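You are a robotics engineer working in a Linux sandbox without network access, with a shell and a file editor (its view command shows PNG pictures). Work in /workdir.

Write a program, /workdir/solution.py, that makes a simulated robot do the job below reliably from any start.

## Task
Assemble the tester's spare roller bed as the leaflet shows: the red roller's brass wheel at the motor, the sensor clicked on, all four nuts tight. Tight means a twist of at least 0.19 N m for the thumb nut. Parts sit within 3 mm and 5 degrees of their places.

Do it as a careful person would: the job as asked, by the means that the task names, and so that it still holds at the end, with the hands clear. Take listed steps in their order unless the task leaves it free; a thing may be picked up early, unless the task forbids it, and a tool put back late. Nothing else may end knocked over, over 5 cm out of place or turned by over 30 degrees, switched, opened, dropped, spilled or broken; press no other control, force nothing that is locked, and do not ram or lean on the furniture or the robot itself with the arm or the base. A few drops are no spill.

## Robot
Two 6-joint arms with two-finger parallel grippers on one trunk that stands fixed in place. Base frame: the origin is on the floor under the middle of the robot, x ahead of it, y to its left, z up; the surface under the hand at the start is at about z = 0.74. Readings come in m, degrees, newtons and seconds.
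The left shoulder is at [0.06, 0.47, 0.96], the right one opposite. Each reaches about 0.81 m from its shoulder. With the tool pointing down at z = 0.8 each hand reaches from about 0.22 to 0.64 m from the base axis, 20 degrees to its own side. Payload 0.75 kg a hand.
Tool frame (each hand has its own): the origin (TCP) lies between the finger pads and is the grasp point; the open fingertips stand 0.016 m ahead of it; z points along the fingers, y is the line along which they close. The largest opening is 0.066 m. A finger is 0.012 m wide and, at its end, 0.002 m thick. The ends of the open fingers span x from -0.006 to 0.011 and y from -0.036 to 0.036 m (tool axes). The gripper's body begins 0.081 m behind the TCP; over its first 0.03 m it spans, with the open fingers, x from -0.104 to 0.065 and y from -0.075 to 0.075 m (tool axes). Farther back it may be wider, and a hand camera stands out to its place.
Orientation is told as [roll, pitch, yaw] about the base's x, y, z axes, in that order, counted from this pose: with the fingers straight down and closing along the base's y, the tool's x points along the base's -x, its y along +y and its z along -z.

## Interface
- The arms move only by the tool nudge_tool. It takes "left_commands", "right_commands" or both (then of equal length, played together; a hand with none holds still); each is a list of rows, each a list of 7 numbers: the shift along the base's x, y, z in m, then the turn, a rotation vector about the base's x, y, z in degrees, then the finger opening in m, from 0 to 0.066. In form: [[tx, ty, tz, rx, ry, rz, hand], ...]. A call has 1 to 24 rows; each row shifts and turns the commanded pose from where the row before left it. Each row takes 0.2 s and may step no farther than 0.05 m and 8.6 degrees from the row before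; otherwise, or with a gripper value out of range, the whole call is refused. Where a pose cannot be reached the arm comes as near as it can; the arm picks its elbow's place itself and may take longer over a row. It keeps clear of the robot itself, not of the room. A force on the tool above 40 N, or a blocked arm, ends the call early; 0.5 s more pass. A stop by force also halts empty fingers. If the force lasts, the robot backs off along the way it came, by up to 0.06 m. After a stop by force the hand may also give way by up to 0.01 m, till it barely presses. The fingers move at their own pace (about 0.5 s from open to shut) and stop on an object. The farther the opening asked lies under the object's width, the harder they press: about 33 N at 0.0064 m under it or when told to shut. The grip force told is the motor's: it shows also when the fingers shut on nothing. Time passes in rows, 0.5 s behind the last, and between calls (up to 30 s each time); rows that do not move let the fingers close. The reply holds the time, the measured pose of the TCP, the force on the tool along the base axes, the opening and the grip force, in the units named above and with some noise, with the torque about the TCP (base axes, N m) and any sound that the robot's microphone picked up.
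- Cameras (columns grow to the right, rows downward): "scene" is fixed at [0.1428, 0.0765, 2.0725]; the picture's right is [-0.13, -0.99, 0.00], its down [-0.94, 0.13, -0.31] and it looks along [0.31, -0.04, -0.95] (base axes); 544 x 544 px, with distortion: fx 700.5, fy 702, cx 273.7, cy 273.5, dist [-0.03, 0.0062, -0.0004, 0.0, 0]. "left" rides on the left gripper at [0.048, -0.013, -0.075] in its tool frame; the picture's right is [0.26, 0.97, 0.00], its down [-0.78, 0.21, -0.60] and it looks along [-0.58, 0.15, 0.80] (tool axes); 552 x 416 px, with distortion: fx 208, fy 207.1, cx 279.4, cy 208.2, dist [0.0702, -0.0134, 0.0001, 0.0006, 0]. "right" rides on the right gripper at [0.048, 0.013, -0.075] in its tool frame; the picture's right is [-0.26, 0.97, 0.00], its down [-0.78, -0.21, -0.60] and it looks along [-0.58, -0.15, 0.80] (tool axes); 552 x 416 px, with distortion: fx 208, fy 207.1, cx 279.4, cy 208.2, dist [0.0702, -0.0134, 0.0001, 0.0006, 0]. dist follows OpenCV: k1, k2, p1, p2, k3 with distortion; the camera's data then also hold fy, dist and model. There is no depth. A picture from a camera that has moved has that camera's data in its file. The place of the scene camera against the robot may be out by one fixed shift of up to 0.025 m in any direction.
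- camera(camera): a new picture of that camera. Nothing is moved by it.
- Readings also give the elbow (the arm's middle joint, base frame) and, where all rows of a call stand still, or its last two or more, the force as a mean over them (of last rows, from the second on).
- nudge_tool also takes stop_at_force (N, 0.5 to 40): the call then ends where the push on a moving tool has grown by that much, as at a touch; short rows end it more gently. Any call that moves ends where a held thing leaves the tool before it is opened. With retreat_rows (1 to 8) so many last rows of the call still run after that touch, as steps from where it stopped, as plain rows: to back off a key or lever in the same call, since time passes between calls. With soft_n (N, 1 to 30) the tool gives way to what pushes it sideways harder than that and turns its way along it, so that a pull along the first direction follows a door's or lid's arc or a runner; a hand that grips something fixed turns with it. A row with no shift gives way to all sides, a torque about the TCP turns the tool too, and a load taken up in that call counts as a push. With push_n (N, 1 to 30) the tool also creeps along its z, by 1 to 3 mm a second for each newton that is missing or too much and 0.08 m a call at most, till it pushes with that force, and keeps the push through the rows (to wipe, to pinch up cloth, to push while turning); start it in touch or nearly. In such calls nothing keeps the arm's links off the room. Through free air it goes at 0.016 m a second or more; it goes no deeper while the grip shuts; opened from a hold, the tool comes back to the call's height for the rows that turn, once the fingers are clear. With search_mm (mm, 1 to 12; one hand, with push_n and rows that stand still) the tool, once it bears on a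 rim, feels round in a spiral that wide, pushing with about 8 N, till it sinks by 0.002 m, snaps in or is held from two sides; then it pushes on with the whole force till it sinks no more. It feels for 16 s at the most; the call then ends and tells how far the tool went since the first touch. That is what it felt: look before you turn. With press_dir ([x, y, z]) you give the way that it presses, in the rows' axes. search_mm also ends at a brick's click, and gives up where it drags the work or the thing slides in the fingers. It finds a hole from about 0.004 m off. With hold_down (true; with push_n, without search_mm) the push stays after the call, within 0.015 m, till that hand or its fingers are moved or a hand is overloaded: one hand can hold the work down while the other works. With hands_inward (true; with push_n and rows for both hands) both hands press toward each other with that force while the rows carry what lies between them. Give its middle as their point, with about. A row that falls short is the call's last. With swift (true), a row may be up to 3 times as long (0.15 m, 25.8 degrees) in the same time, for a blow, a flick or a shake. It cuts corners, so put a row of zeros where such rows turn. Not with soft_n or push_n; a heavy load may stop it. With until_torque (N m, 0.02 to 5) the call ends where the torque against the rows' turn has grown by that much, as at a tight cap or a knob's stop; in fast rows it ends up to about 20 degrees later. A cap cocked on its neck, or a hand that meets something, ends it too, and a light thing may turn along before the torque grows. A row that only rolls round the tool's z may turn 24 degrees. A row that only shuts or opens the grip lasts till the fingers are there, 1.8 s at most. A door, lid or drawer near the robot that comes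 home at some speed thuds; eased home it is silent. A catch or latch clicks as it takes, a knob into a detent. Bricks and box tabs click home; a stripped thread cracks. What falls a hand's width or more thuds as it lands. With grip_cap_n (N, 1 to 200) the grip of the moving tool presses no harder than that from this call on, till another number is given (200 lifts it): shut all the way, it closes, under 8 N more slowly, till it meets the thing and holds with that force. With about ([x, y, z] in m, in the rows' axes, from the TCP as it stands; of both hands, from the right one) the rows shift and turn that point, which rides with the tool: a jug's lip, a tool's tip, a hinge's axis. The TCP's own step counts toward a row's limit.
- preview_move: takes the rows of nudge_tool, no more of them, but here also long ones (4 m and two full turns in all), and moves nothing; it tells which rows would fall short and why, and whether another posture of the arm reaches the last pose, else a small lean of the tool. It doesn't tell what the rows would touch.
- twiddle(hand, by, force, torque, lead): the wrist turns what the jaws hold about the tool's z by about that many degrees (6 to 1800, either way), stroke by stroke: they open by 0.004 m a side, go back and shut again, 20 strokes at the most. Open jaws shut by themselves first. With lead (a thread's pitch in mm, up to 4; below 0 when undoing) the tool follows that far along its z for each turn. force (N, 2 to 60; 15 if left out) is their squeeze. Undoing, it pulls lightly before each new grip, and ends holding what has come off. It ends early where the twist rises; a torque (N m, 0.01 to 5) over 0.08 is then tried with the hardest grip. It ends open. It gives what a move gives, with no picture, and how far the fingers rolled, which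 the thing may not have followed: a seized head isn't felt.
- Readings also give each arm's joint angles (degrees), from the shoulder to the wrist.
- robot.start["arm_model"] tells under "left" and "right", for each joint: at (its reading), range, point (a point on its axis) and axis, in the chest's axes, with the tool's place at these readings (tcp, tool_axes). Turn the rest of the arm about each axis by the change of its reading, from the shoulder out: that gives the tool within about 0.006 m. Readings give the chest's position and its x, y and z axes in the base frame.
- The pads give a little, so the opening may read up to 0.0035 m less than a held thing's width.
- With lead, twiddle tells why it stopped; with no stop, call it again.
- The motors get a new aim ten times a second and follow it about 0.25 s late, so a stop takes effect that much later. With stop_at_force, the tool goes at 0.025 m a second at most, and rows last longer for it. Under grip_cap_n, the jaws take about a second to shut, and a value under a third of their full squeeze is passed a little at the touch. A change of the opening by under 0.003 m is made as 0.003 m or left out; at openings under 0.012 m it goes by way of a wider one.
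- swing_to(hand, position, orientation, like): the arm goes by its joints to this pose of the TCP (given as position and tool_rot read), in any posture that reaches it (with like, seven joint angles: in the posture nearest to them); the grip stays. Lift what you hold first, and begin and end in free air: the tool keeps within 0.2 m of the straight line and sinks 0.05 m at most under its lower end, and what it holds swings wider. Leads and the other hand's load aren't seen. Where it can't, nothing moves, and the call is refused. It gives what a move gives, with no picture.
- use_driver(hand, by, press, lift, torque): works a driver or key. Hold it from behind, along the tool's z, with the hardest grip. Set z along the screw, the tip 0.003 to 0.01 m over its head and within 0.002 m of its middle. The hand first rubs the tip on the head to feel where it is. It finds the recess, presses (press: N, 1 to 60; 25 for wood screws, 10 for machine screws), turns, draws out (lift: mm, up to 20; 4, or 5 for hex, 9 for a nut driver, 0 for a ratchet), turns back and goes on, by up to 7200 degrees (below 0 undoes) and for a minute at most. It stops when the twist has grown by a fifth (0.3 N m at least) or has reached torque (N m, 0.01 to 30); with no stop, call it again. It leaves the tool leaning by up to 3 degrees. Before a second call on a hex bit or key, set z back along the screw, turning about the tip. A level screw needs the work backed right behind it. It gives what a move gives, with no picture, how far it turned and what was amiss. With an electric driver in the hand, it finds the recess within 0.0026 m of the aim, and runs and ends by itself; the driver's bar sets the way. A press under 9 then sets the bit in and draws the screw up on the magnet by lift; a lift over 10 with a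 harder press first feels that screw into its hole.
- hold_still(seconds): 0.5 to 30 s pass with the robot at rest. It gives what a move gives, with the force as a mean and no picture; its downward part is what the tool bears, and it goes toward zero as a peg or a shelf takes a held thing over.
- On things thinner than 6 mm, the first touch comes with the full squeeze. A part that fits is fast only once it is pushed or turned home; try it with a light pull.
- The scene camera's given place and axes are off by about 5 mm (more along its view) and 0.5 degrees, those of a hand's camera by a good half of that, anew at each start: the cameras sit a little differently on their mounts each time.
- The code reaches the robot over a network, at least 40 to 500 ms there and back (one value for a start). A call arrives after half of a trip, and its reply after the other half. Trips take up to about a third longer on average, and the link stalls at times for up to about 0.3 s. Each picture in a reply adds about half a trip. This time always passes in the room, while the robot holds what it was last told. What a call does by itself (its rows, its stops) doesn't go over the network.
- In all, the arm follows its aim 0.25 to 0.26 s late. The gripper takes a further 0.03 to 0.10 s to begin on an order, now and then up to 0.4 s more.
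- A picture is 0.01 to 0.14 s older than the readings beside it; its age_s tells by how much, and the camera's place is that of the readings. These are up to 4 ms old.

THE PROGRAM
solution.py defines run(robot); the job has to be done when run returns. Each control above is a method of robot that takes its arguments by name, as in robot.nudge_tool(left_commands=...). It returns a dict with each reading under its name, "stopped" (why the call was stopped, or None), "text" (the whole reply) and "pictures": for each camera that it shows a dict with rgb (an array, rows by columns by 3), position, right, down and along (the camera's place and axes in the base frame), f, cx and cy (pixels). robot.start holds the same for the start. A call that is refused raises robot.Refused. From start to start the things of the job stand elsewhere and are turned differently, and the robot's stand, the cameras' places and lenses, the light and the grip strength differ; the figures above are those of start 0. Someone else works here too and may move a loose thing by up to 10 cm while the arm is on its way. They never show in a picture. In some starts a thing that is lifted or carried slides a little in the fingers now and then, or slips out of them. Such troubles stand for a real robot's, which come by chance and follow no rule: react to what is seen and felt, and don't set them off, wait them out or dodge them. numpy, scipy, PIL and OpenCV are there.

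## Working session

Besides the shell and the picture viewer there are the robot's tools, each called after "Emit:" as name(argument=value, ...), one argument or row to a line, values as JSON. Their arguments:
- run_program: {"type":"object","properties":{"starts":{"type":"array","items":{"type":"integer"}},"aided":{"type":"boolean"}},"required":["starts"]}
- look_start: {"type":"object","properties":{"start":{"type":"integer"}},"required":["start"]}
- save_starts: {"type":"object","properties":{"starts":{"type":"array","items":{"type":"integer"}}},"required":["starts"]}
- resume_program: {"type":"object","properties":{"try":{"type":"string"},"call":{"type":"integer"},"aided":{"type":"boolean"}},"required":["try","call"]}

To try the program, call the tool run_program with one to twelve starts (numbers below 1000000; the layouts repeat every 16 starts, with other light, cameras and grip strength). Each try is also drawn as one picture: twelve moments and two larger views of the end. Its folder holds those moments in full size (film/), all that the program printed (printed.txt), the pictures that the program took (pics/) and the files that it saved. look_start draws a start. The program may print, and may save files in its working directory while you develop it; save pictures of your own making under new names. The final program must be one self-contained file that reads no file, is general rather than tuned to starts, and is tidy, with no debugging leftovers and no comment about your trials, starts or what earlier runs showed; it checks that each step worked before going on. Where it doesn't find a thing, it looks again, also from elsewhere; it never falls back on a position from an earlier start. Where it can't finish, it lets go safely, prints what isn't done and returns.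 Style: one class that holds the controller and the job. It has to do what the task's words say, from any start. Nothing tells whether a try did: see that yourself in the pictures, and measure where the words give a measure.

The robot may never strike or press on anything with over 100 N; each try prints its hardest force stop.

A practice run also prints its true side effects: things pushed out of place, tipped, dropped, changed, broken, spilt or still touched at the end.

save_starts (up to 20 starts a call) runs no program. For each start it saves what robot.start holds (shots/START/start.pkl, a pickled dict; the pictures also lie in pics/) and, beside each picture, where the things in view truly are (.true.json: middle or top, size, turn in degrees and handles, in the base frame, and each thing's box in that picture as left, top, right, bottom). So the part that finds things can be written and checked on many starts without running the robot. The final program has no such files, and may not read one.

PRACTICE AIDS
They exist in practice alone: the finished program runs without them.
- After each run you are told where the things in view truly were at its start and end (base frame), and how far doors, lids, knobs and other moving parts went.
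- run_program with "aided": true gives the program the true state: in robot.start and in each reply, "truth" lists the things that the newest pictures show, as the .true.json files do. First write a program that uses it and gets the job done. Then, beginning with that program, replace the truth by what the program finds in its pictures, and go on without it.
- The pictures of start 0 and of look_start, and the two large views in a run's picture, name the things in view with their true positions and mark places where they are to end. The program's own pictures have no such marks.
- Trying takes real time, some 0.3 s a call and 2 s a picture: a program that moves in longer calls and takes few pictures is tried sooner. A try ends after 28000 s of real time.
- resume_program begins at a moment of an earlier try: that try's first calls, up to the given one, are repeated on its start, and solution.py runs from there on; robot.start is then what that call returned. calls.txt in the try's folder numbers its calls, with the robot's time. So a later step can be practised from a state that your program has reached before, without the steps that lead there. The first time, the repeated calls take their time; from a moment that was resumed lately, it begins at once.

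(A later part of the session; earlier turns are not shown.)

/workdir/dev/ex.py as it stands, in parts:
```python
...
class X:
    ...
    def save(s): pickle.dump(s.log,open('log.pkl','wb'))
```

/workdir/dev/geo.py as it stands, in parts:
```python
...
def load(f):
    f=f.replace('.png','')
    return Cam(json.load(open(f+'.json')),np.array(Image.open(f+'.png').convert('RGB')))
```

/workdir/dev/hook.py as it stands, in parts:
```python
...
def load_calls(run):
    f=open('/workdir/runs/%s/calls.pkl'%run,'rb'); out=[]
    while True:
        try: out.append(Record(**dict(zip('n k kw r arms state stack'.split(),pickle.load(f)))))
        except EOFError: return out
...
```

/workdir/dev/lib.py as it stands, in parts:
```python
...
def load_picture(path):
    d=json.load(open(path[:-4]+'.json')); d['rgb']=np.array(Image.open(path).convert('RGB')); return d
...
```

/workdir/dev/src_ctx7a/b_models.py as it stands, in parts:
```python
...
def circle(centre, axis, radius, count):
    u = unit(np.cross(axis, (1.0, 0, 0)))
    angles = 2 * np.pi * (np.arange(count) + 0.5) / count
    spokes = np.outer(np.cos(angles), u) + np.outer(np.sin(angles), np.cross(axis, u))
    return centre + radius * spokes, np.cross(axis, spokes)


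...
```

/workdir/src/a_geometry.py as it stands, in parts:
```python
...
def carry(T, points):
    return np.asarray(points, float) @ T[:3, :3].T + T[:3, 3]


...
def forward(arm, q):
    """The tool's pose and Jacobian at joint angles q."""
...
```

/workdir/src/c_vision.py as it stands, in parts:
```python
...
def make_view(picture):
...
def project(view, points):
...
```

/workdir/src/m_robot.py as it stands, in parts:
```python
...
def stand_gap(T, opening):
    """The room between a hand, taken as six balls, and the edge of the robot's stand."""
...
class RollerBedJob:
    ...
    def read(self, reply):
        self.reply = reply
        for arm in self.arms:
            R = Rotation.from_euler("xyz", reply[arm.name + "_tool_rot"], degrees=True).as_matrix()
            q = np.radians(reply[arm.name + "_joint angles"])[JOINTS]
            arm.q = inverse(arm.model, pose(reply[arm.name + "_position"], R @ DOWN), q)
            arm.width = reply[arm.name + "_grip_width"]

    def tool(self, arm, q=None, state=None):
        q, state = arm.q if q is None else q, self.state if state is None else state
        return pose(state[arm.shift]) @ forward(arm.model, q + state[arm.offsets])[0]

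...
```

```bash
cd /workdir; tail -48 runs/040_start73/log.txt | grep -v "thumb nut score 0.[123]" | cut -c1-190; ls runs/040_start73/film; grep -n "lower\|seated\|====" runs/040_start73/log.txt | head -30 | cut -c1-170
```

```text
550   screw_down -> turned 2114
550 fit_part ==== thumb nut [98. 61.] t1152
554    fit178 thumb nut score 0.74 sup 61 [ 0.41  0.84  2.04 -0.03 -0.07 -0.  ]
554    fit187 thumb nut score 0.43 sup 47 [ 0.4  -0.65 -6.44 -0.07  0.06 -0.  ]
555 pick right [ 528.05 -483.07  759.04] tilt 0 lean 0 roll 0 yaw -7
556    fit188 thumb nut score 0.69 sup 59 [-0.11 -0.19 -0.06 -0.06  0.07 -0.  ]
558    fit189 thumb nut score 0.67 sup 57 [-0.32 -0.14  0.15 -0.04 -0.04 -0.  ]
562   pick -> 0.0233 [ 0.61 -0.35  0.49  0.04  0.11  0.16]
563    fit190 thumb nut score 0.82 sup 41 [ 0.77 -0.27 -0.52  0.04  0.09  0.02]
565    fit191 thumb nut score 0.81 sup 40 [ 0.76 -0.22 -0.51  0.07  0.17  0.03]
565    fit192 frame score 0.59 sup 232 [ 0.27 -0.09  0.63  0.02 -0.14 -0.16]
567    fit193 thumb nut score 0.78 sup 39 [ 0.72 -0.19 -0.4   0.08  0.17  0.03]
567    fit194 frame score 0.56 sup 178 [-0.02  0.01  0.58 -0.   -0.04 -0.12]
569   lower -> True [ 0.17 -0.53 -0.14  0.04 -0.01  0.02] lean 0 roll -0 yaw 44 [1.2, 0.6, 6.7]
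571   holds_fast -> True
574 screw_down ==== t1211
577    fit195 thumb nut score 0.83 sup 70 [ 0.67 -0.55  0.45  0.08 -0.04 -0.  ]
582   run_nut -> right False 299 0.0238 0.02
585    fit196 thumb nut score 0.85 sup 71 [ 0.37 -0.84  0.24  0.1  -0.04  0.  ]
590   run_nut -> right False 599 0.0249 0.06
593    fit197 thumb nut score 0.82 sup 69 [ 0.63 -0.83  0.28  0.1  -0.03  0.  ]
597   run_nut -> right False 899 0.0231 0.01
600    fit198 thumb nut score 0.84 sup 71 [ 0.46 -0.8   0.36  0.09 -0.03 -0.  ]
606   run_nut -> right True 1079 0.0235 -0.03
609    fit199 thumb nut score 0.84 sup 67 [ 0.48 -0.72  0.22  0.13 -0.01 -0.  ]
614   wring_nut -> 0.44 0.0238
616   screw_down -> turned 1079
616 recover  t1301
   TRUE drive roller [-66.85   9.33  19.  ] yaw 0 tilt 7
   TRUE idle roller [-32.72   1.93  19.  ] yaw 0 tilt 23
   TRUE idle roller [33.31  1.08 19.  ] yaw 0 tilt 37
   TRUE idle roller [67.32  0.67 19.  ] yaw 0 tilt 23
   TRUE clamp bar [ 0.27 60.51 35.  ] yaw 0 tilt 1
   TRUE clamp bar [  0.36 -59.51  33.  ] yaw 0 tilt 0
   TRUE speed sensor [ 0.31  0.5  12.  ] yaw -180 tilt 0
   TRUE thumb nut [ 98.4  -60.79  46.  ] yaw -103 tilt 0
   TRUE thumb nut [-97.77  61.8   47.  ] yaw -22 tilt 0
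   TRUE thumb nut [-97.64 -60.22  46.  ] yaw 177 tilt 0
   TRUE thumb nut [98.27 61.22 50.  ] yaw -97 tilt 0
END t1315 real 2186 cpu 98
00_0s.png
01_50s.png
02_88s.png
03_137s.png
04_220s.png
05_344s.png
06_461s.png
07_607s.png
08_756s.png
09_932s.png
10_1150s.png
11_1315s.png
1:0 calibrate ====
15:23 bring_frame_near ==== t56
35:56 fit_part ==== sensor [0. 0.] t128
53:77   lower -> True [ 0.64 -0.57 -0.23  0.23 -0.02  0.11] lean 0 roll -0 yaw 0 [-2.3, -1.9, 0.1]
55:81 fit_part ==== red roller [-67.   0.] t177
68:101   lower -> True [ 0.23  0.02  0.55  0.05  0.08 -0.05] lean 6 roll -0 yaw -1 [-5.3, 10.3, 0.0]
71:102   looks_seated -> True
72:105 fit_part ==== idle roller [-33.   0.] t224
83:125   lower -> True [ 0.43  0.18 -0.22  0.02  0.07  0.15] lean 8 roll -8 yaw -1 [-1.9, 2.9, 1.5]
86:126   looks_seated -> True
87:129 fit_part ==== idle roller [33.  0.] t269
98:150   lower -> True [ 0.65 -0.03  1.73  0.02 -0.17 -0.  ] lean 21 roll -20 yaw 1 [-3.9, 7.8, 2.0]
101:151   looks_seated -> True
102:154 fit_part ==== idle roller [67.  0.] t316
113:176   lower -> True [ 0.43 -0.8   1.56 -0.25 -0.04  0.04] lean 27 roll -24 yaw 4 [2.6, -9.1, 5.7]
116:177   looks_seated -> True
117:180 fit_part ==== clamp bar [ 0. 61.] t363
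132:199   lower -> True [ 0.19 -0.06 -2.47 -0.03  0.06 -0.05] lean 0 roll -0 yaw 89 [2.3, 3.1, -1.1]
133:200   lower -> True [ 0.15 -0.31 -0.38 -0.1   0.09 -0.11] lean 0 roll -0 yaw 89 [-1.1, -1.0, 1.9]
136:201   looks_seated -> True
137:204 fit_part ==== clamp bar [  0. -61.] t414
163:242   lower -> True [ 0.01 -0.28 -3.01 -0.    0.09  0.04] lean 1 roll -0 yaw 89 [-3.3, -3.7, -2.5]
164:243   lower -> True [ 1.12  0.58 -2.62  0.1  -0.17  0.21] lean 1 roll -0 yaw 89 [2.0, 4.9, -0.7]
167:244   looks_seated -> True
168:247 fit_part ==== thumb nut [-98. -61.] t510
188:266   lower -> True [-0.14 -0.86  0.68  0.16  0.01  0.01] lean 0 roll -0 yaw 74 [-4.8, -8.8, 0.4]
190:271 screw_down ==== t560
210:354 fit_part ==== thumb nut [-98.  61.] t736
230:377   lower -> True [ 0.36  0.12 -0.1   0.25 -0.16 -0.07] lean 8 roll 0 yaw 59 [-1.3, -1.5, -2.6]
232:382 screw_down ==== t800
```

View /workdir/runs/040_start73/film.png

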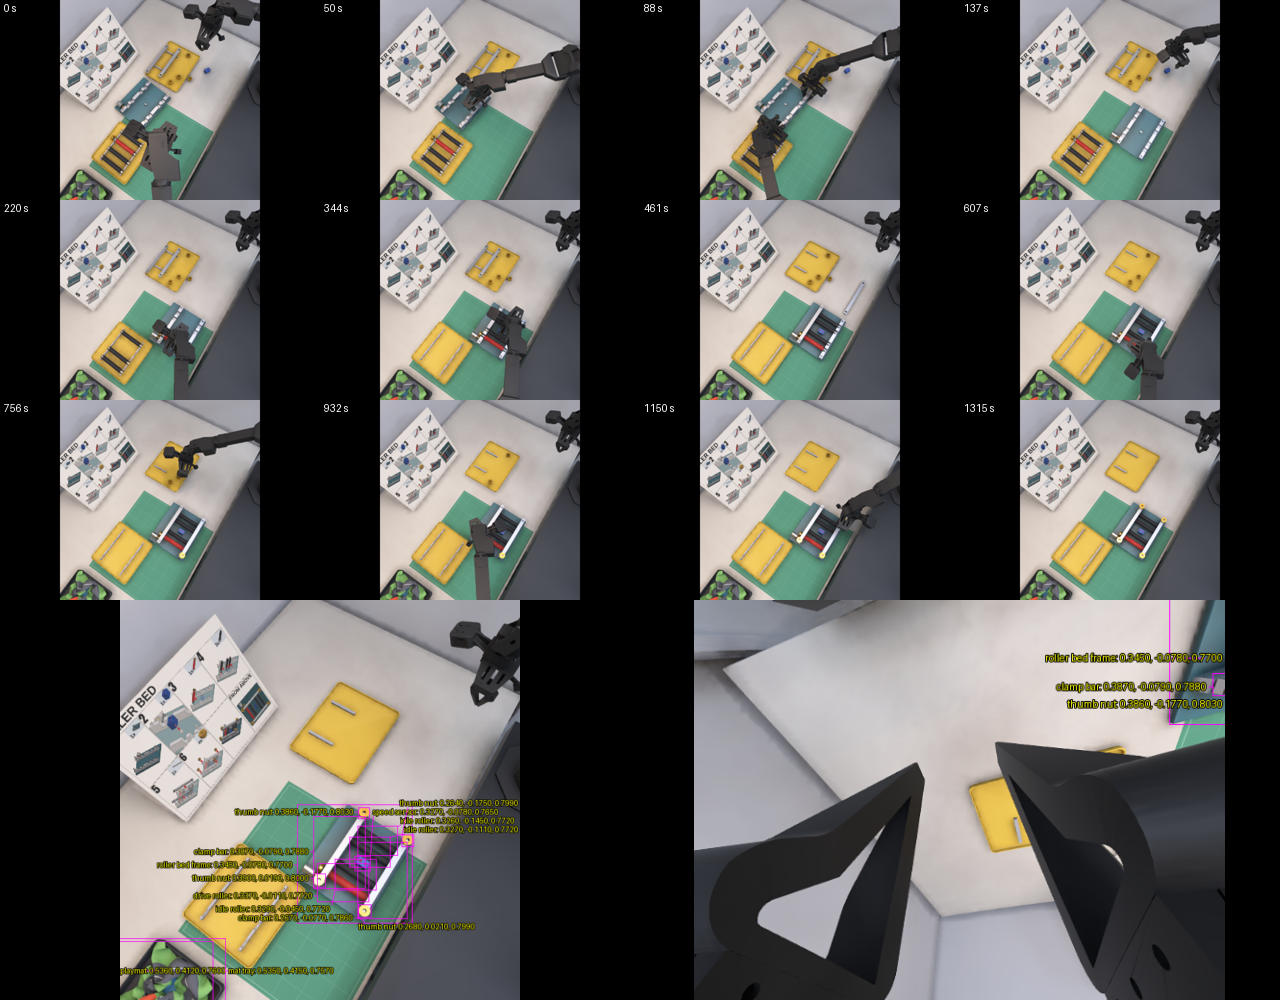

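```bash
cd /workdir; grep -h "screw_down ->" runs/0{34,37,40}_start*/log.txt | awk '{print $NF}' | sort -n | tr '\n' ' '; echo; python3 - <<'E'
exec(open('/workdir/dev/hook.py').read())
for c in load_calls('040_start79'):
    if 628<=c.n<=636: print(c.n,c.k,c.r['right_joint angles'],c.r['right_position'],c.r['right_force'],c.stack[-3:],[k for k in c.r if k not in('time','stopped','truth') and not k.startswith(('left_','right_','chest'))])
E
sed -n '/^6[23][0-9] /p' runs/040_start79/log.txt | cut -c1-200; sed -n '628,636p' runs/040_start79/calls.txt
```

```text
1079 2019 2042 2047 2048 2054 2060 2062 2080 2082 2088 2088 2089 2089 2090 2091 2092 2092 2092 2092 2092 2092 2093 2094 2095 2095 2095 2096 2096 2096 2097 2097 2097 2097 2097 2097 2098 2099 2100 2101 2101 2103 2103 2105 2105 2106 2107 2107 2107 2107 2107 2108 2108 2109 2109 2109 2110 2111 2111 2112 2112 2113 2114 2114 2114 2115 2115 2115 2115 2115 2115 2115 2116 2116 2116 2117 2118 2118 2119 2119 2119 2120 2120 2121 2121 2121 2123 2123 2123 2123 2124 2124 2126 2127 2129 2131 2133 2137 2139 2143 2143 2144 2145 2158 2172 2202 
628 nudge_tool [69.6, 21.4, 0.0, 144.2, -86.6, 44.7, 160.6] [0.2846, -0.2689, 0.7874] [5.5, -1.6, 0.0] ['pick', 'move', 'send'] ["right joints allow a turn about the tool's z of"]
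621   screw_down -> turned 2120
621 fit_part ==== thumb nut [98. 61.] t1224
624    fit227 thumb nut score 0.37 sup 31 [ 1.79 -1.36 -0.85 -0.09 -0.13 -0.  ]
624    fit228 thumb nut score 0.35 sup 37 [-0.12 -1.52  4.11 -0.2  -7.72 -0.  ]
624    fit229 thumb nut score 0.36 sup 32 [ 2.84 -4.72 -1.71  0.    7.18  0.  ]
624    fit230 thumb nut score 0.79 sup 79 [-0.93 -4.    3.11 -0.27 14.28  0.  ]
624    fit231 thumb nut score 0.79 sup 79 [ -6.29  -3.71   0.28  -0.19 -29.69  -0.  ]
624    fit232 thumb nut score 0.35 sup 35 [ -5.    -2.93  -2.34  -0.2  -12.46  -0.  ]
624    fit233 thumb nut score 0.39 sup 35 [-1.14 -2.32  4.37  0.12 -6.33  0.  ]
624    fit234 thumb nut score 0.51 sup 53 [ 3.14 -3.25 -3.53  0.06 14.11  0.  ]
624    fit235 thumb nut score 0.34 sup 36 [ 4.45  0.48 -1.81  0.17  8.45  0.  ]
624    fit236 thumb nut score 0.33 sup 37 [ 0.05 -0.03  0.92 -0.24  0.01 -0.  ]
626 pick right [ 302.67 -252.41  750.17] tilt 90 lean 45 roll 0 yaw -5
627    fit237 thumb nut score 0.86 sup 74 [-0.22  0.49  0.36  0.02  0.09  0.  ]
629    fit238 thumb nut score 0.86 sup 72 [-0.02  0.14 -0.1  -0.04 -0.17 -0.  ]
630 TEXT the right wrist leant on something, up to 23 N
631 TEXT the right wrist leant on something, up to 20 N
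632 TEXT the right wrist leant on something, up to 24 N
633 TEXT the right wrist leant on something, up to 16 N
634 TEXT the right wrist leant on something, up to 11 N
634   pick -> 0.023 [-0.   -3.9  -4.1  -0.09 -1.13  0.52]
634   free_place -> [ 0.29 -0.35  0.76] lean 45 roll 1 yaw 31
628 1247.1 s nudge_tool
629 1247.3 s camera
630 1249.4 s nudge_tool
631 1250.9 s nudge_tool
632 1252.4 s nudge_tool
633 1254.0 s nudge_tool
634 1255.9 s nudge_tool
635 1262.8 s nudge_tool
636 1264.3 s nudge_toolTraceback (most recent call last):
  File "<stdin>", line 3, in <module>
KeyError: 'right_joint angles'
```

```bash
cd /workdir; sed -n '/clamp bar \[ 0. 61/,/thumb nut \[-98. -61/p' runs/040_start77/log.txt | grep -v "   fit.*frame" | cut -c1-190 | head -120
```

```text
168 fit_part ==== clamp bar [ 0. 61.] t318
171    fit69 clamp bar score 0.58 sup 127 [ 7.51  7.23  5.18  0.19  5.32 -2.91]
171    fit70 clamp bar score 0.33 sup 71 [10.57  2.5  -8.59 -0.34  2.77  1.39]
171    fit71 clamp bar score 0.51 sup 112 [ 8.22  5.39  3.56  0.53  4.98 -1.74]
171    fit72 clamp bar score 0.62 sup 134 [ 8.85  6.98 -1.86 -0.21  3.11 -3.8 ]
171   make_room -> False [ 619.75 -361.82  764.78]
172 pick right [ 619.75 -361.82  764.78] tilt 5 lean 1 roll 0 yaw 56
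173    fit73 clamp bar score 0.54 sup 117 [ 0.02 -0.27  0.02  0.37  0.08  0.04]
175    fit74 clamp bar score 0.72 sup 110 [-0.15  0.21  4.25  0.29  2.14 -0.36]
180   pick -> 0.0152 [-0.09  0.   -0.53  0.05  0.11  0.18]
181    fit75 clamp bar score 0.60 sup 75 [ 0.15 -0.32 -0.52 -0.13 -0.52 -0.01]
183    fit76 clamp bar score 0.68 sup 85 [ 0.32 -0.28 -2.13 -0.18 -1.42 -0.03]
186    fit78 clamp bar score 0.66 sup 83 [ 0.35 -0.27 -2.38 -0.17 -1.55 -0.01]
189   lower -> True [ 0.31 -0.54 -5.    0.17 -0.    0.22] lean 5 roll 0 yaw 89 [2.8, 2.7, -1.7]
190   lower -> True [ 0.82  0.65  0.92  0.36 -0.3   0.09] lean 5 roll 0 yaw 89 [-3.8, -4.2, 1.3]
191    fit80 clamp bar score 0.80 sup 98 [ 0.38  0.2  -3.45 -0.01 -0.62 -0.3 ]
191   looks_seated -> True
194 fit_part ==== clamp bar [  0. -61.] t368
196    fit82 clamp bar score 0.52 sup 108 [-1.62 -5.44 -3.04 -0.4  -0.85  1.16]
196    fit83 clamp bar score 0.84 sup 172 [-1.26  4.97 -3.58 -0.66 -1.11  1.11]
196    fit84 clamp bar score 0.47 sup 97 [-1.18 -0.39 -8.11  0.41  0.39  1.08]
196    fit85 clamp bar score 0.41 sup 87 [-1.68 -4.32 -3.66  0.12 -0.48  1.11]
201   slide -> [ 413.41 -430.52  753.1 ] [ -1.43 -24.96   0.  ] lean 1 roll 0 yaw 2
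201   make_room -> True [ 413.08 -436.31  745.03]
203   spot_parts -> scene cbar(415 -440 1.35) tnut(443 -338 1.77) tnut(442 -233 1.76) tnut(485 -322 1.76) tnut(464 -181 1.62)
205    fit86 clamp bar score 0.51 sup 106 [-1.48 -2.1  -7.6  -0.08  2.   -1.59]
205    fit87 clamp bar score 0.78 sup 159 [-1.68  6.01 -4.5  -0.86  1.31  1.57]
205    fit88 clamp bar score 0.50 sup 105 [-1.87 -1.12 -6.51  0.5   0.72 -1.19]
205    fit89 clamp bar score 0.40 sup 84 [-2.21 -4.6  -3.49  0.23 -1.13 -1.34]
210   slide -> [ 415.97 -431.57  752.07] [ -1.46 -24.96   0.  ] lean 1 roll 1 yaw 2
210   make_room -> True [ 415.63 -437.36  743.99]
212   spot_parts -> scene cbar(419 -442 1.37) tnut(443 -338 1.78) tnut(442 -233 1.76) tnut(485 -322 1.76) tnut(464 -181 1.61)
214    fit90 clamp bar score 0.51 sup 107 [ 0.07 -2.64 -8.25 -0.09  2.16  0.9 ]
214    fit91 clamp bar score 0.84 sup 172 [-0.55  4.76 -4.64 -0.69 -1.1   1.09]
214    fit92 clamp bar score 0.48 sup 100 [-0.44 -1.46 -8.28  0.41  0.59  1.09]
214    fit93 clamp bar score 0.40 sup 85 [-0.57 -1.63 -2.87  0.04  1.78  0.65]
219   slide -> [ 418.79 -433.41  753.31] [ -1.43 -24.96   0.  ] lean 1 roll 1 yaw 2
219   make_room -> True [ 418.46 -439.2   745.24]
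221   spot_parts -> scene cbar(419 -444 1.40) tnut(443 -338 1.79) tnut(442 -233 1.77) tnut(485 -322 1.76) tnut(464 -181 1.60)
223    fit94 clamp bar score 0.50 sup 105 [-1.44 -2.23 -7.59 -0.11  1.77 -1.41]
223    fit95 clamp bar score 0.77 sup 159 [-1.63  5.95 -4.64 -0.89  1.16  1.55]
223    fit96 clamp bar score 0.52 sup 108 [-1.59 -1.1  -8.69  0.45  1.34 -1.05]
223    fit97 clamp bar score 0.39 sup 82 [-0.24 -0.79 -1.81  0.02  0.97 -1.49]
228   slide -> [ 419.91 -435.43  752.14] [ -1.4  -24.96   0.  ] lean 1 roll 0 yaw 2
228   make_room -> True [ 419.59 -441.22  744.05]
230   spot_parts -> scene cbar(421 -446 1.44) tnut(443 -338 1.79) tnut(485 -322 1.78) tnut(442 -233 1.77) tnut(464 -181 1.60)
232    fit98 clamp bar score 0.50 sup 104 [ 0.78 -2.85 -5.85 -0.05  1.2  -1.38]
232    fit99 clamp bar score 0.74 sup 152 [ 0.77  5.99 -5.62 -0.91  1.2   1.62]
232    fit100 clamp bar score 0.53 sup 110 [ 0.47 -2.19 -5.96  0.51  0.2  -1.07]
232    fit101 clamp bar score 0.40 sup 83 [ 0.24 -1.29 -0.82 -0.05 -0.08 -1.08]
237   slide -> [ 421.55 -436.37  752.1 ] [ -1.41 -24.96   0.  ] lean 1 roll 0 yaw 2
237   make_room -> True [ 421.23 -442.16  744.01]
239   spot_parts -> scene cbar(424 -446 1.43) tnut(443 -338 1.78) tnut(485 -322 1.77) tnut(442 -233 1.75) tnut(464 -181 1.62)
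241    fit102 clamp bar score 0.50 sup 104 [-0.66 -6.48 -3.74 -0.5  -0.09 -1.08]
241    fit103 clamp bar score 0.81 sup 165 [-0.27  5.14 -4.69 -0.81  1.14  1.45]
241    fit104 clamp bar score 0.48 sup 99 [-0.32 -1.35 -7.96  0.44  1.13 -1.05]
241    fit105 clamp bar score 0.39 sup 83 [-0.61 -1.15 -1.89 -0.04  0.68 -1.24]
246   slide -> [ 424.55 -437.33  752.94] [ -1.39 -24.96   0.  ] lean 0 roll 0 yaw 1
246   make_room -> True [ 424.23 -443.12  744.86]
248   spot_parts -> scene cbar(424 -448 1.44) tnut(443 -338 1.79) tnut(485 -322 1.77) tnut(442 -233 1.77) tnut(464 -181 1.60)
248 SETBACK in fetch : the clamp bar can't be gripped so that it fits
248 recover  t505
252   find_frame -> [ 0.33  0.   -1.58]
253   spot_parts -> scene cbar(424 -447 1.44) tnut(442 -338 1.78) tnut(485 -321 1.77) tnut(442 -233 1.75) tnut(464 -181 1.62)
253 fit_part ==== clamp bar [  0. -61.] t511
255    fit107 clamp bar score 0.50 sup 104 [-2.8  -1.44 -8.4  -0.06  2.28 -1.55]
255    fit108 clamp bar score 0.85 sup 173 [-3.04  4.74 -3.51 -0.69  1.16  1.  ]
255    fit109 clamp bar score 0.46 sup 96 [-3.01 -0.38 -7.23  0.38  0.86 -1.22]
255    fit110 clamp bar score 0.42 sup 88 [-3.04 -1.53 -5.83 -0.04  0.12 -1.11]
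260   slide -> [ 425.28 -438.6   753.33] [ -1.4  -24.96   0.  ] lean 0 roll 0 yaw 1
260   make_room -> True [ 424.95 -444.39  745.26]
262   spot_parts -> scene cbar(426 -448 1.45) tnut(443 -338 1.78) tnut(442 -233 1.76) tnut(485 -321 1.76) tnut(464 -181 1.62)
264    fit111 clamp bar score 0.51 sup 106 [-2.8  -2.33 -7.79 -0.1   1.96 -1.4 ]
264    fit112 clamp bar score 0.77 sup 157 [-3.03  6.09 -4.77 -0.91  1.09  1.68]
264    fit113 clamp bar score 0.51 sup 106 [-2.98 -1.23 -8.37  0.46  1.51 -0.95]
264    fit114 clamp bar score 0.40 sup 84 [-1.76 -1.04 -2.13 -0.02  1.13 -1.46]
270   slide -> [ 427.31 -439.34  752.  ] [ -1.37 -24.96   0.  ] lean 0 roll 0 yaw 1
270   make_room -> True [ 426.99 -445.13  743.91]
272   spot_parts -> scene cbar(427 -451 1.46) tnut(443 -338 1.79) tnut(442 -233 1.77) tnut(485 -321 1.76) tnut(464 -181 1.60)
274    fit115 clamp bar score 0.54 sup 112 [-0.88 -3.4  -7.88 -0.18  2.28  0.41]
274    fit116 clamp bar score 0.79 sup 161 [-1.38  5.2  -5.63 -0.83 -0.74  1.45]
274    fit117 clamp bar score 0.51 sup 106 [-1.22 -2.26 -8.64  0.44  1.26  0.85]
274    fit118 clamp bar score 0.40 sup 85 [-1.49 -2.09 -2.05 -0.03  1.34  0.37]
274   make_room -> False [ 427.36 -448.28  744.8 ]
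275 pick right [ 427.36 -448.28  744.8 ] tilt 91 lean 13 roll 13 yaw -4
276    fit119 clamp bar score 0.88 sup 180 [-0.11 -1.2   0.69 -0.28 -0.05 -0.71]
278    fit120 clamp bar score 0.77 sup 117 [ 0.03 -1.95 -0.64  0.65  0.06 -0.21]
281   pick -> 0.0112 [-0.32 -0.24  0.05 -0.16 -0.22  0.07]
281   free_place -> [ 0.29 -0.43  0.76] lean 38 roll -38 yaw -150
291   spot_parts -> scene cbar(287 -434 1.40) tnut(442 -338 1.79) tnut(485 -321 1.78) tnut(442 -233 1.76) tnut(464 -181 1.63)
293    fit121 clamp bar score 0.73 sup 152 [ -1.46   0.1  -10.73  -0.46  -0.49  -1.  ]
293    fit122 clamp bar score 0.48 sup 97 [-0.98  2.91  2.23 -0.87  0.94 -1.21]
293    fit123 clamp bar score 0.80 sup 167 [ -1.47   2.04 -12.47   0.51  -0.38  -1.  ]
293    fit124 clamp bar score 0.65 sup 137 [-1.23  0.17 -8.27 -0.06  1.44 -1.62]
293   make_room -> False [ 286.69 -436.66  748.87]
294 pick right [ 286.69 -436.66  748.87] tilt 1 lean 1 roll -0 yaw 29
295    fit125 clamp bar score 0.70 sup 145 [-0.41 -0.3  -1.21 -0.43 -0.93  0.11]
297    fit126 clamp bar score 0.85 sup 131 [ 0.07  0.4   2.48  0.04  0.47 -0.04]
301   pick -> 0.0152 [ 0.56  0.   -0.33  0.01 -0.4   0.  ]
302    fit127 clamp bar score 0.81 sup 103 [-0.04 -0.2   1.31 -0.    0.01  0.1 ]
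304    fit128 clamp bar score 0.87 sup 112 [ 0.2  -0.22  1.47 -0.12  0.26  0.02]
306    fit130 clamp bar score 0.81 sup 102 [ 0.17 -0.29  1.05 -0.14  0.01  0.09]
309   lower -> True [ 0.75  0.58 -2.01 -0.04 -0.03  0.08] lean 0 roll 0 yaw 90 [-0.3, 1.7, -1.7]
310   lower -> True [ 0.49  0.79 -1.76 -0.05  0.06 -0.05] lean 0 roll 0 yaw 90 [0.7, 2.1, -0.8]
311    fit132 clamp bar score 0.79 sup 100 [ 0.09 -0.23  1.33 -0.09  0.14  0.08]
311   looks_seated -> True
314 fit_part ==== thumb nut [-98. -61.] t650
```

```bash
cd /tmp/w; python3 - <<'E'
exec(open('/workdir/dev/hook.py').read())
class R: pass
R.start=pickle.load(open('/workdir/shots/0/start.pkl','rb')); j=RollerBedJob(R)
for c in load_calls('040_start79'):
    if 626<=c.n<=636 and c.k!='camera':
        r=c.r; j.state=c.state; j.read(r); T=j.tool(j.right); 
        print(c.n,r['right_joint angles'],r['right_position'],r['right_force'],T[:3,3],T[:3,2],T[:3,0],'gap %.3f'%stand_gap(forward(j.right.model,j.right.q)[0],0.035),carry(T,GRIPPER_BODY)[:,2].min(),r['right_elbow'])
for c in load_calls('040_start77'):
    if 196<=c.n<=202 and c.k!='camera':
        r=c.r; j.state=c.state; j.read(r); T=j.tool(j.right); 
        print(c.n,r['right_force'],carry(T,(0.008,0,0.016))*1e3,r['right_grip_width'],c.stack[-3:])
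E
grep -h "leant" /workdir/runs/0[34]*/log.txt | wc -l;  grep -l "leant" /workdir/runs/0[34]*/log.txt; ls /workdir/runs/040_start79/pics | awk -F_ '$1>640 && $1<660' | grep png | head -20; ls /workdir/runs/040_start79/film
```

```text
626 [68.2, 12.0, 0.0, 143.8, -77.5, 44.4, 144.6] [0.2888, -0.2662, 0.8252] [-0.4, -1.9, -1.8] [ 0.29 -0.25  0.82] [ 0.7  -0.06 -0.71] [-0.71  0.07 -0.7 ] gap 0.034 0.8427562404295394 [0.1051, -0.3579, 1.2411]
628 [69.6, 21.4, 0.0, 144.2, -86.6, 44.7, 160.6] [0.2846, -0.2689, 0.7874] [5.5, -1.6, 0.0] [ 0.28 -0.25  0.78] [ 0.7  -0.07 -0.71] [-0.7   0.1  -0.71] gap 0.010 0.8009655610823698 [0.1178, -0.3149, 1.217]
630 [67.3, 26.5, 0.0, 142.2, -93.4, 43.7, 164.1] [0.2959, -0.2631, 0.7677] [-3.5, -3.4, 3.0] [ 0.29 -0.25  0.76] [ 0.7  -0.05 -0.71] [-0.71  0.06 -0.7 ] gap 0.017 0.7823672755074834 [0.132, -0.297, 1.202]
631 [67.3, 26.5, 0.0, 142.2, -93.5, 43.7, 164.3] [0.2962, -0.2622, 0.7679] [-2.4, -0.9, 3.3] [ 0.29 -0.25  0.76] [ 0.7  -0.05 -0.71] [-0.71  0.06 -0.7 ] gap 0.017 0.7823023403251947 [0.132, -0.297, 1.202]
632 [67.3, 26.5, 0.0, 142.2, -94.1, 43.6, 164.3] [0.2969, -0.2611, 0.7679] [-3.6, -1.2, 3.6] [ 0.29 -0.25  0.76] [ 0.7  -0.05 -0.71] [-0.71  0.06 -0.7 ] gap 0.018 0.7822050209644483 [0.132, -0.297, 1.202]
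633 [67.3, 26.5, 0.0, 142.2, -94.1, 43.6, 164.5] [0.2969, -0.2611, 0.7679] [-3.0, -0.8, 5.5] [ 0.29 -0.25  0.76] [ 0.7  -0.05 -0.71] [-0.71  0.06 -0.7 ] gap 0.018 0.7820238845629244 [0.132, -0.297, 1.202]
634 [66.8, 17.8, 0.0, 143.4, -85.8, 43.1, 153.0] [0.2964, -0.2636, 0.8024] [0.7, -2.0, -0.5] [ 0.29 -0.25  0.8 ] [ 0.7  -0.05 -0.71] [-0.71  0.06 -0.7 ] gap 0.028 0.8182970798451018 [0.1179, -0.334, 1.2269]
635 [25.8, 25.1, 0.0, 108.8, 0.3, 93.2, -1.8] [0.2854, -0.3597, 0.8623] [-5.8, -1.6, 0.0] [ 0.29 -0.36  0.86] [-0.62 -0.35 -0.7 ] [-0.61 -0.34  0.71] gap 0.110 0.8465436702324992 [0.223, -0.391, 1.206]
636 [25.9, 35.0, 0.0, 109.2, 0.4, 83.0, -1.4] [0.2839, -0.3598, 0.7923] [-1.3, -0.2, 0.0] [ 0.29 -0.36  0.79] [-0.62 -0.35 -0.7 ] [-0.61 -0.34  0.71] gap 0.091 0.7760242960842162 [0.2589, -0.373, 1.172]
197 [-0.8, -0.4, -1.2] [ 412.8  -429.95  778.1 ] 0.0 ['travel', 'move', 'send']
198 [-2.6, 0.2, -1.5] [ 413.53 -430.48  762.2 ] 0.0 ['settle', 'move', 'send']
199 [0.5, -0.4, 10.1] [ 415.99 -430.16  757.11] 0.0 ['slide', 'move', 'send']
200 [-3.1, -0.1, 1.3] [ 412.08 -455.26  756.23] 0.0 ['make_room', 'slide', 'send']
201 [-0.3, 0.5, -2.2] [ 413.81 -456.16  786.97] 0.0 ['slide', 'move', 'send']
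202 [0.3, -0.2, -3.2] [ 291.61 -479.75  982.57] 0.0 ['travel', 'move', 'send']
5
/workdir/runs/040_start79/log.txt
643_left.png
651_left.png
00_0s.png
01_73s.png
02_155s.png
03_305s.png
04_438s.png
05_509s.png
06_618s.png
07_785s.png
08_1029s.png
09_1204s.png
10_1343s.png
11_1488s.png
```

```bash
cd /tmp/w; python3 - <<'E'
exec(open('/workdir/dev/hook.py').read())
class R: pass
R.start=pickle.load(open('/workdir/shots/0/start.pkl','rb')); j=RollerBedJob(R)
c=[c for c in load_calls('040_start71') if c.n==6][0]; j.read(c.r); T=j.tool(j.left)
v=make_view(load_picture('/workdir/runs/040_start71/pics/008_scene.png'))
z=5; im=cv2.resize((np.clip(v.rgb/200,0,1)**0.5*255).astype(np.uint8),None,fx=z,fy=z,interpolation=cv2.INTER_CUBIC)
for x in np.arange(-0.12,0.13,0.02):
  for zz in np.arange(-0.22,0.03,0.02):
    p=project(v,carry(inv(v.T)@T,(x,0,zz))); cv2.circle(im,tuple(np.rint((p+.5)*z).astype(int)),3,(255,0,0) if abs(x)>1e-6 and abs(zz)>1e-6 else (0,255,0),-1)
p=project(v,carry(inv(v.T)@T,(0.048,-0.013,-0.075))); cv2.circle(im,tuple(np.rint((p+.5)*z).astype(int)),6,(0,255,255),-1)
Image.fromarray(im[220*z:470*z,190*z:420*z]).save('/workdir/pics/a.png')
E
```

```text
(no output)
```

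View /workdir/pics/a.png

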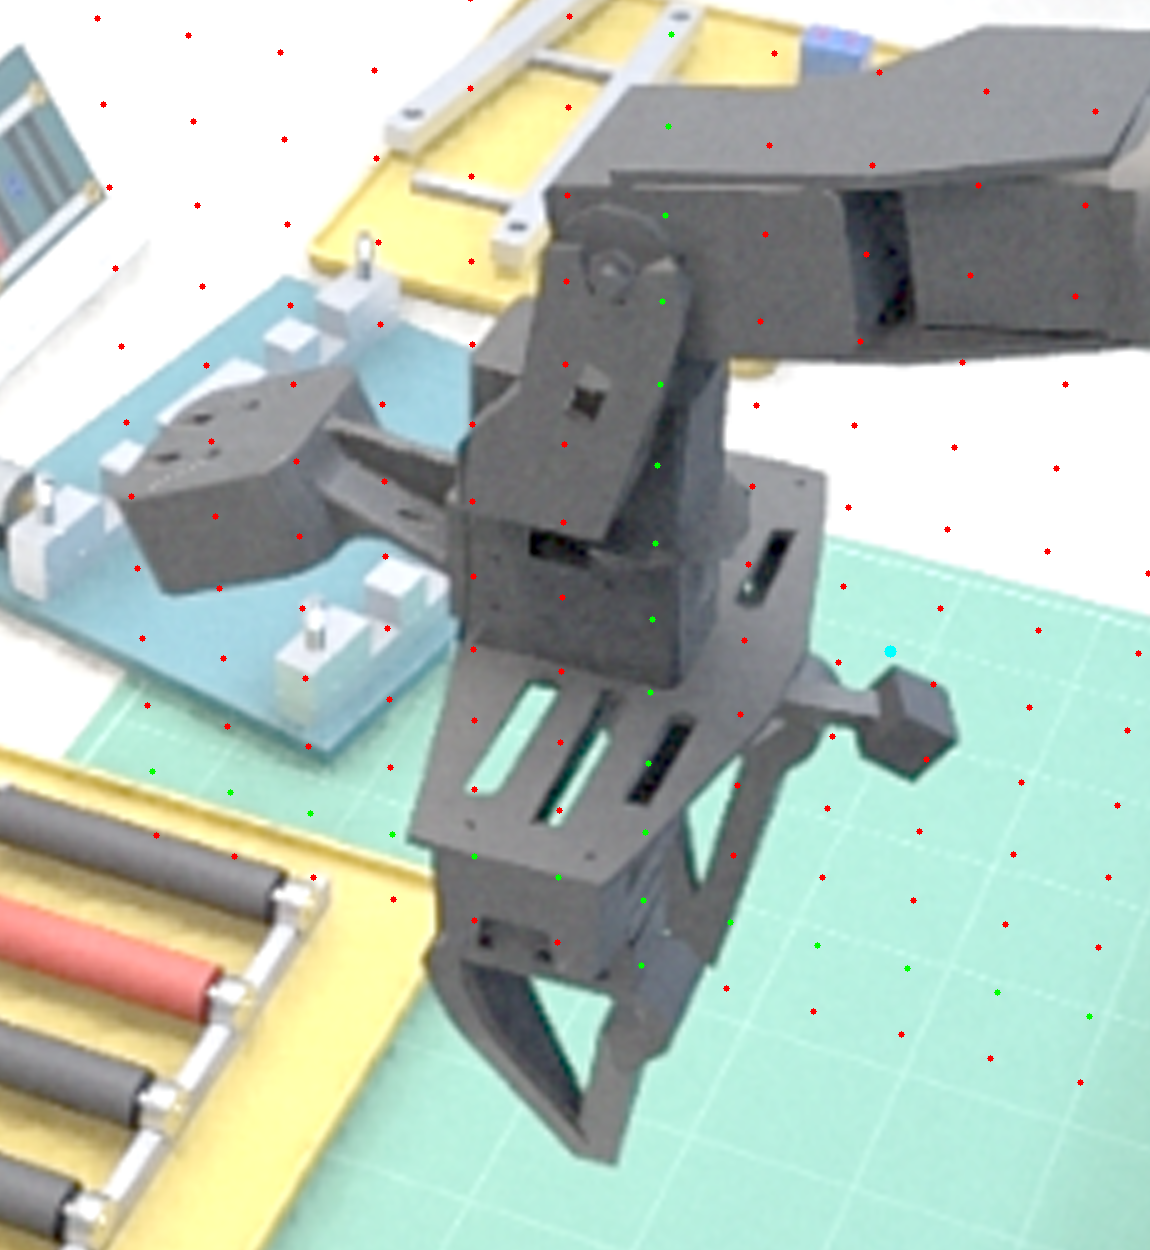

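```bash
cd /workdir; sed -n '/clamp bar \[  0. -61/,/thumb nut \[-98. -61/p' runs/040_start79/log.txt | grep -v "   fit.*frame" | cut -c1-190 | head -70; echo; sed -n '/clamp bar \[ 0. 61/,/clamp bar \[  0. -61/p' runs/040_start76/log.txt | cut -c1-190 | head -60
```

```text
192 fit_part ==== clamp bar [  0. -61.] t349
195    fit82 clamp bar score 0.50 sup 105 [-0.64 -0.66 -2.32 -0.03 -0.76 -0.43]
195    fit83 clamp bar score 0.72 sup 151 [-0.1   2.07 -3.12  0.11  0.85  0.46]
195    fit84 clamp bar score 0.54 sup 84 [-4.36 -0.73  0.77  0.01 -0.69 -0.52]
195    fit85 clamp bar score 0.48 sup 101 [-2.3  -0.26 -2.49 -0.04 -0.5  -0.41]
202   slide -> [ 683.11 -226.25  755.92] [24.99 -0.81 -0.  ] lean 31 roll -0 yaw 21
202   make_room -> True [ 677.32 -226.06  747.93]
204   spot_parts -> scene cbar(699 -223 1.70) tnut(524 -230 1.81) tnut(549 -320 1.80) tnut(366 -364 1.75) tnut(503 -282 1.71)
204 SETBACK in hover : the clamp bar is out of reach
204 recover  t382
208   find_frame -> [ 0.33 -0.    1.58]
209   spot_parts -> scene cbar(699 -223 1.50) tnut(524 -230 1.82) tnut(549 -320 1.81) tnut(366 -364 1.76) tnut(503 -282 1.71)
209 fit_part ==== clamp bar [  0. -61.] t388
209 SETBACK in hover : the clamp bar is out of reach
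209 recover  t388
212   find_frame -> [ 0.33 -0.    1.58]
213   spot_parts -> scene cbar(699 -223 1.30) tnut(524 -230 1.82) tnut(548 -320 1.81) tnut(366 -364 1.76) tnut(503 -282 1.71)
213 fit_part ==== clamp bar [  0. -61.] t393
215    fit88 clamp bar score 0.41 sup 87 [-0.77 -3.13 -3.62 -0.05 -0.37 -1.17]
215    fit89 clamp bar score 0.72 sup 152 [ 0.33  2.22 -1.1  -0.07  1.38  0.29]
215    fit90 clamp bar score 0.51 sup 109 [-1.29 -3.75 -5.31 -0.48 -0.62 -1.22]
215    fit91 clamp bar score 0.30 sup 64 [ -0.91  -5.1  -10.92   0.09  -1.44  -1.37]
215   make_room -> False [ 699.31 -223.59  747.78]
215 SETBACK in hover : the clamp bar is out of reach
215 recover  t401
219   find_frame -> [ 0.33 -0.    1.58]
220   spot_parts -> scene tnut(524 -230 1.83) tnut(548 -320 1.80) tnut(366 -365 1.76) tnut(502 -283 1.70)
220 fit_part ==== clamp bar [  0. -61.] t410
221   spot_parts -> scene tnut(524 -230 1.83) tnut(548 -320 1.80) tnut(366 -365 1.76) tnut(502 -283 1.70)
223   spot_parts -> right tnut(524 -230 1.83) tnut(548 -320 1.80) tnut(366 -365 1.76) tnut(502 -283 1.70)
225   spot_parts -> right tnut(524 -230 1.83) tnut(548 -320 1.80) tnut(366 -365 1.76) tnut(502 -283 1.70)
227   spot_parts -> right tnut(524 -230 1.83) tnut(548 -320 1.80) tnut(366 -365 1.76) tnut(502 -283 1.70) cbar(685 -225 1.41)
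229    fit93 clamp bar score 0.40 sup 84 [  0.28 -19.49   2.31   0.1    0.17   1.04]
229    fit94 clamp bar score 0.70 sup 147 [  3.08   2.3  -19.23  -0.05  -1.06   0.05]
229    fit95 clamp bar score 0.53 sup 111 [ -0.03 -21.05  -3.85  -0.36  -0.66   1.  ]
229    fit96 clamp bar score 0.36 sup 77 [ -2.99 -16.56   0.02  -0.08   0.25   1.05]
229   make_room -> False [ 699.59 -223.71  747.7 ]
229 SETBACK in hover : the clamp bar is out of reach
229 recover  t434
233   find_frame -> [ 0.33 -0.    1.58]
234   spot_parts -> scene tnut(523 -231 1.83) tnut(548 -320 1.79) tnut(366 -365 1.76) tnut(502 -283 1.70)
234 fit_part ==== clamp bar [  0. -61.] t444
235   spot_parts -> scene tnut(523 -231 1.83) tnut(548 -320 1.79) tnut(366 -365 1.76) tnut(502 -283 1.70)
237   spot_parts -> right tnut(523 -231 1.83) tnut(548 -320 1.79) tnut(366 -365 1.76) tnut(502 -283 1.70)
239   spot_parts -> right tnut(523 -231 1.83) tnut(548 -320 1.79) tnut(366 -365 1.76) tnut(502 -283 1.70)
241   spot_parts -> right tnut(523 -231 1.83) tnut(548 -320 1.79) tnut(366 -365 1.76) tnut(502 -283 1.70) cbar(685 -225 1.20)
243    fit98 clamp bar score 0.33 sup 72 [  0.25 -14.15   4.58   0.02  -0.71  -0.68]
243    fit99 clamp bar score 0.53 sup 115 [  1.61  -1.43 -15.32  -0.23   1.18  -0.1 ]
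243    fit100 clamp bar score 0.32 sup 70 [ -0.69 -16.11   0.08   0.11   0.5   -2.01]
243    fit101 clamp bar score 0.40 sup 86 [ -4.19 -17.49  -1.57   0.12  -0.79  -0.58]
243   make_room -> False [ 695.55 -226.56  751.43]
245 pick right [ 695.55 -226.56  751.43] tilt 90 lean 34 roll 24 yaw -82
246    fit102 clamp bar score 0.71 sup 149 [ 1.76  2.98 -3.4  -0.06 -0.14 -0.5 ]
248    fit103 clamp bar score 0.73 sup 120 [ 0.08  0.38 -0.03 -0.04 -0.02  0.06]
252   pick -> 0.0113 [-0.51  2.55 -1.14  0.47  0.24 -0.11]
252   free_place -> [ 0.31 -0.31  0.77] lean 35 roll -26 yaw 49
261   spot_parts -> scene cbar(318 -318 1.87) tnut(523 -231 1.83) tnut(548 -320 1.79) tnut(366 -365 1.76) tnut(502 -283 1.70)
263    fit104 clamp bar score 0.43 sup 91 [ 0.46  0.95 -2.52  0.14  0.21 -0.18]
263    fit105 clamp bar score 0.73 sup 154 [ 2.15  4.16  1.67 -0.27 -0.09 -0.78]
263    fit106 clamp bar score 0.42 sup 87 [ 2.39 -0.06 -1.48 -0.48 -0.24 -0.23]
263    fit107 clamp bar score 0.38 sup 80 [  2.06  -0.56 -11.67   0.13   0.19  -0.68]
263   make_room -> False [ 316.51 -316.49  745.84]
264 pick right [ 316.51 -316.49  745.84] tilt 90 lean 12 roll -12 yaw 61
265    fit108 clamp bar score 0.72 sup 152 [-0.14 -0.22  0.17 -0.21 -0.07 -0.16]
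267    fit109 clamp bar score 0.79 sup 121 [ 0.01 -0.93  0.02 -0.    0.2   0.57]
270   pick -> 0.0113 [-0.29 -0.15  0.03  0.05  0.32  0.14]
270   free_place -> [ 0.32 -0.29  0.76] lean 38 roll 38 yaw -180
279   spot_parts -> scene cbar(320 -288 1.91) tnut(523 -231 1.83) tnut(548 -320 1.80) tnut(366 -365 1.76) tnut(502 -283 1.70)
281    fit110 clamp bar score 0.73 sup 155 [ 1.22  2.31 -9.93 -0.5  -0.97  0.49]
281    fit111 clamp bar score 0.47 sup 97 [ 1.01  0.3   4.68 -0.79 -0.53 -2.38]

171 fit_part ==== clamp bar [ 0. 61.] t302
174    fit69 clamp bar score 0.68 sup 147 [ 1.78 -0.33  3.93 -0.24  0.28  0.2 ]
174    fit70 clamp bar score 0.39 sup 85 [ 10.18 -14.43   1.38   0.07  -0.19   3.04]
174    fit71 clamp bar score 0.77 sup 124 [ 2.33 -1.79  1.01  0.03 -0.23  0.44]
174    fit72 clamp bar score 0.56 sup 122 [-2.2   4.78  8.13 -0.06  2.46 -0.62]
174   make_room -> False [ 515.84 -294.2   763.53]
175 pick right [ 515.84 -294.2   763.53] tilt 0 lean 18 roll -0 yaw 106
176    fit73 clamp bar score 0.68 sup 149 [-0.31  0.34  0.1  -0.22  0.05  0.  ]
178    fit74 clamp bar score 0.76 sup 119 [-0.01  0.28  0.27 -0.44  0.   -0.03]
181   pick -> 0.0154 [ 0.33  0.    0.35 -0.08 -0.12  0.17]
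182    fit75 clamp bar score 0.69 sup 56 [ 0.06  0.01 -0.17  0.08 -0.34 -0.06]
185    fit76 clamp bar score 0.77 sup 62 [ 0.01 -0.02  0.05  0.13 -0.19 -0.  ]
185    fit77 frame score 0.53 sup 326 [-0.33  0.87 -0.51  0.04  0.19 -0.02]
187    fit78 clamp bar score 0.78 sup 63 [-0.01 -0.03  0.06  0.11 -0.23 -0.02]
187    fit79 frame score 0.50 sup 269 [-0.16  0.83 -0.48  0.04  0.19 -0.01]
193   lower -> False [ 0.83  2.49  9.3   0.78 -0.43 -0.17] lean 17 roll 0 yaw -0 [-2.8, -4.9, 4.3]
195    fit80 clamp bar score 0.76 sup 61 [-0.   -0.06  0.03  0.11  0.21 -0.29]
195    fit81 frame score 0.51 sup 272 [-0.45  0.37 -0.72  0.02  0.26  0.01]
200   lower -> False [ 0.81  1.7   8.96  0.44 -0.38  0.08] lean 18 roll -0 yaw 0 [-3.3, -6.7, 4.5]
202    fit82 clamp bar score 0.78 sup 62 [-0.01 -0.05  0.1   0.11  0.41 -0.29]
202    fit83 frame score 0.51 sup 282 [-0.25  0.29 -0.51  0.01  0.19 -0.02]
208   lower -> False [ 0.95  3.5   9.77  1.03 -0.46  0.31] lean 18 roll -0 yaw 0 [-3.7, -6.5, 4.9]
210    fit84 clamp bar score 0.77 sup 62 [ 0.   -0.05  0.07  0.09  0.7  -0.24]
210    fit85 frame score 0.51 sup 279 [-0.41  0.29 -0.31  0.02  0.23 -0.  ]
216   lower -> True [ 1.12 -0.6  -0.11  0.2  -0.32 -0.03] lean 18 roll 0 yaw 0 [-0.1, -0.2, -1.9]
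217   lower -> False [ 2.2   1.19  4.55  0.76 -0.34 -0.07] lean 18 roll 0 yaw 0 [-0.8, -3.5, 0.5]
219    fit86 clamp bar score 0.77 sup 61 [-0.02 -0.03  0.1   0.04  0.85 -0.11]
219    fit87 frame score 0.49 sup 272 [-0.1   0.04 -0.31 -0.02  0.13 -0.02]
225   lower -> True [-0.2  -0.56 -4.59 -0.09 -0.08  0.11] lean 19 roll 0 yaw -0 [1.1, 2.7, -1.7]
226   lower -> True [ 0.08  0.48 -0.08  0.28 -0.3   0.2 ] lean 19 roll 0 yaw -0 [-3.5, -10.4, 0.7]
227    fit88 clamp bar score 0.66 sup 52 [-0.07 -0.04  0.22 -0.01  0.91 -0.17]
227    fit89 frame score 0.48 sup 205 [-0.05  0.22 -0.64  0.09  0.15  0.  ]
227   looks_seated -> True
230 fit_part ==== clamp bar [  0. -61.] t400
```

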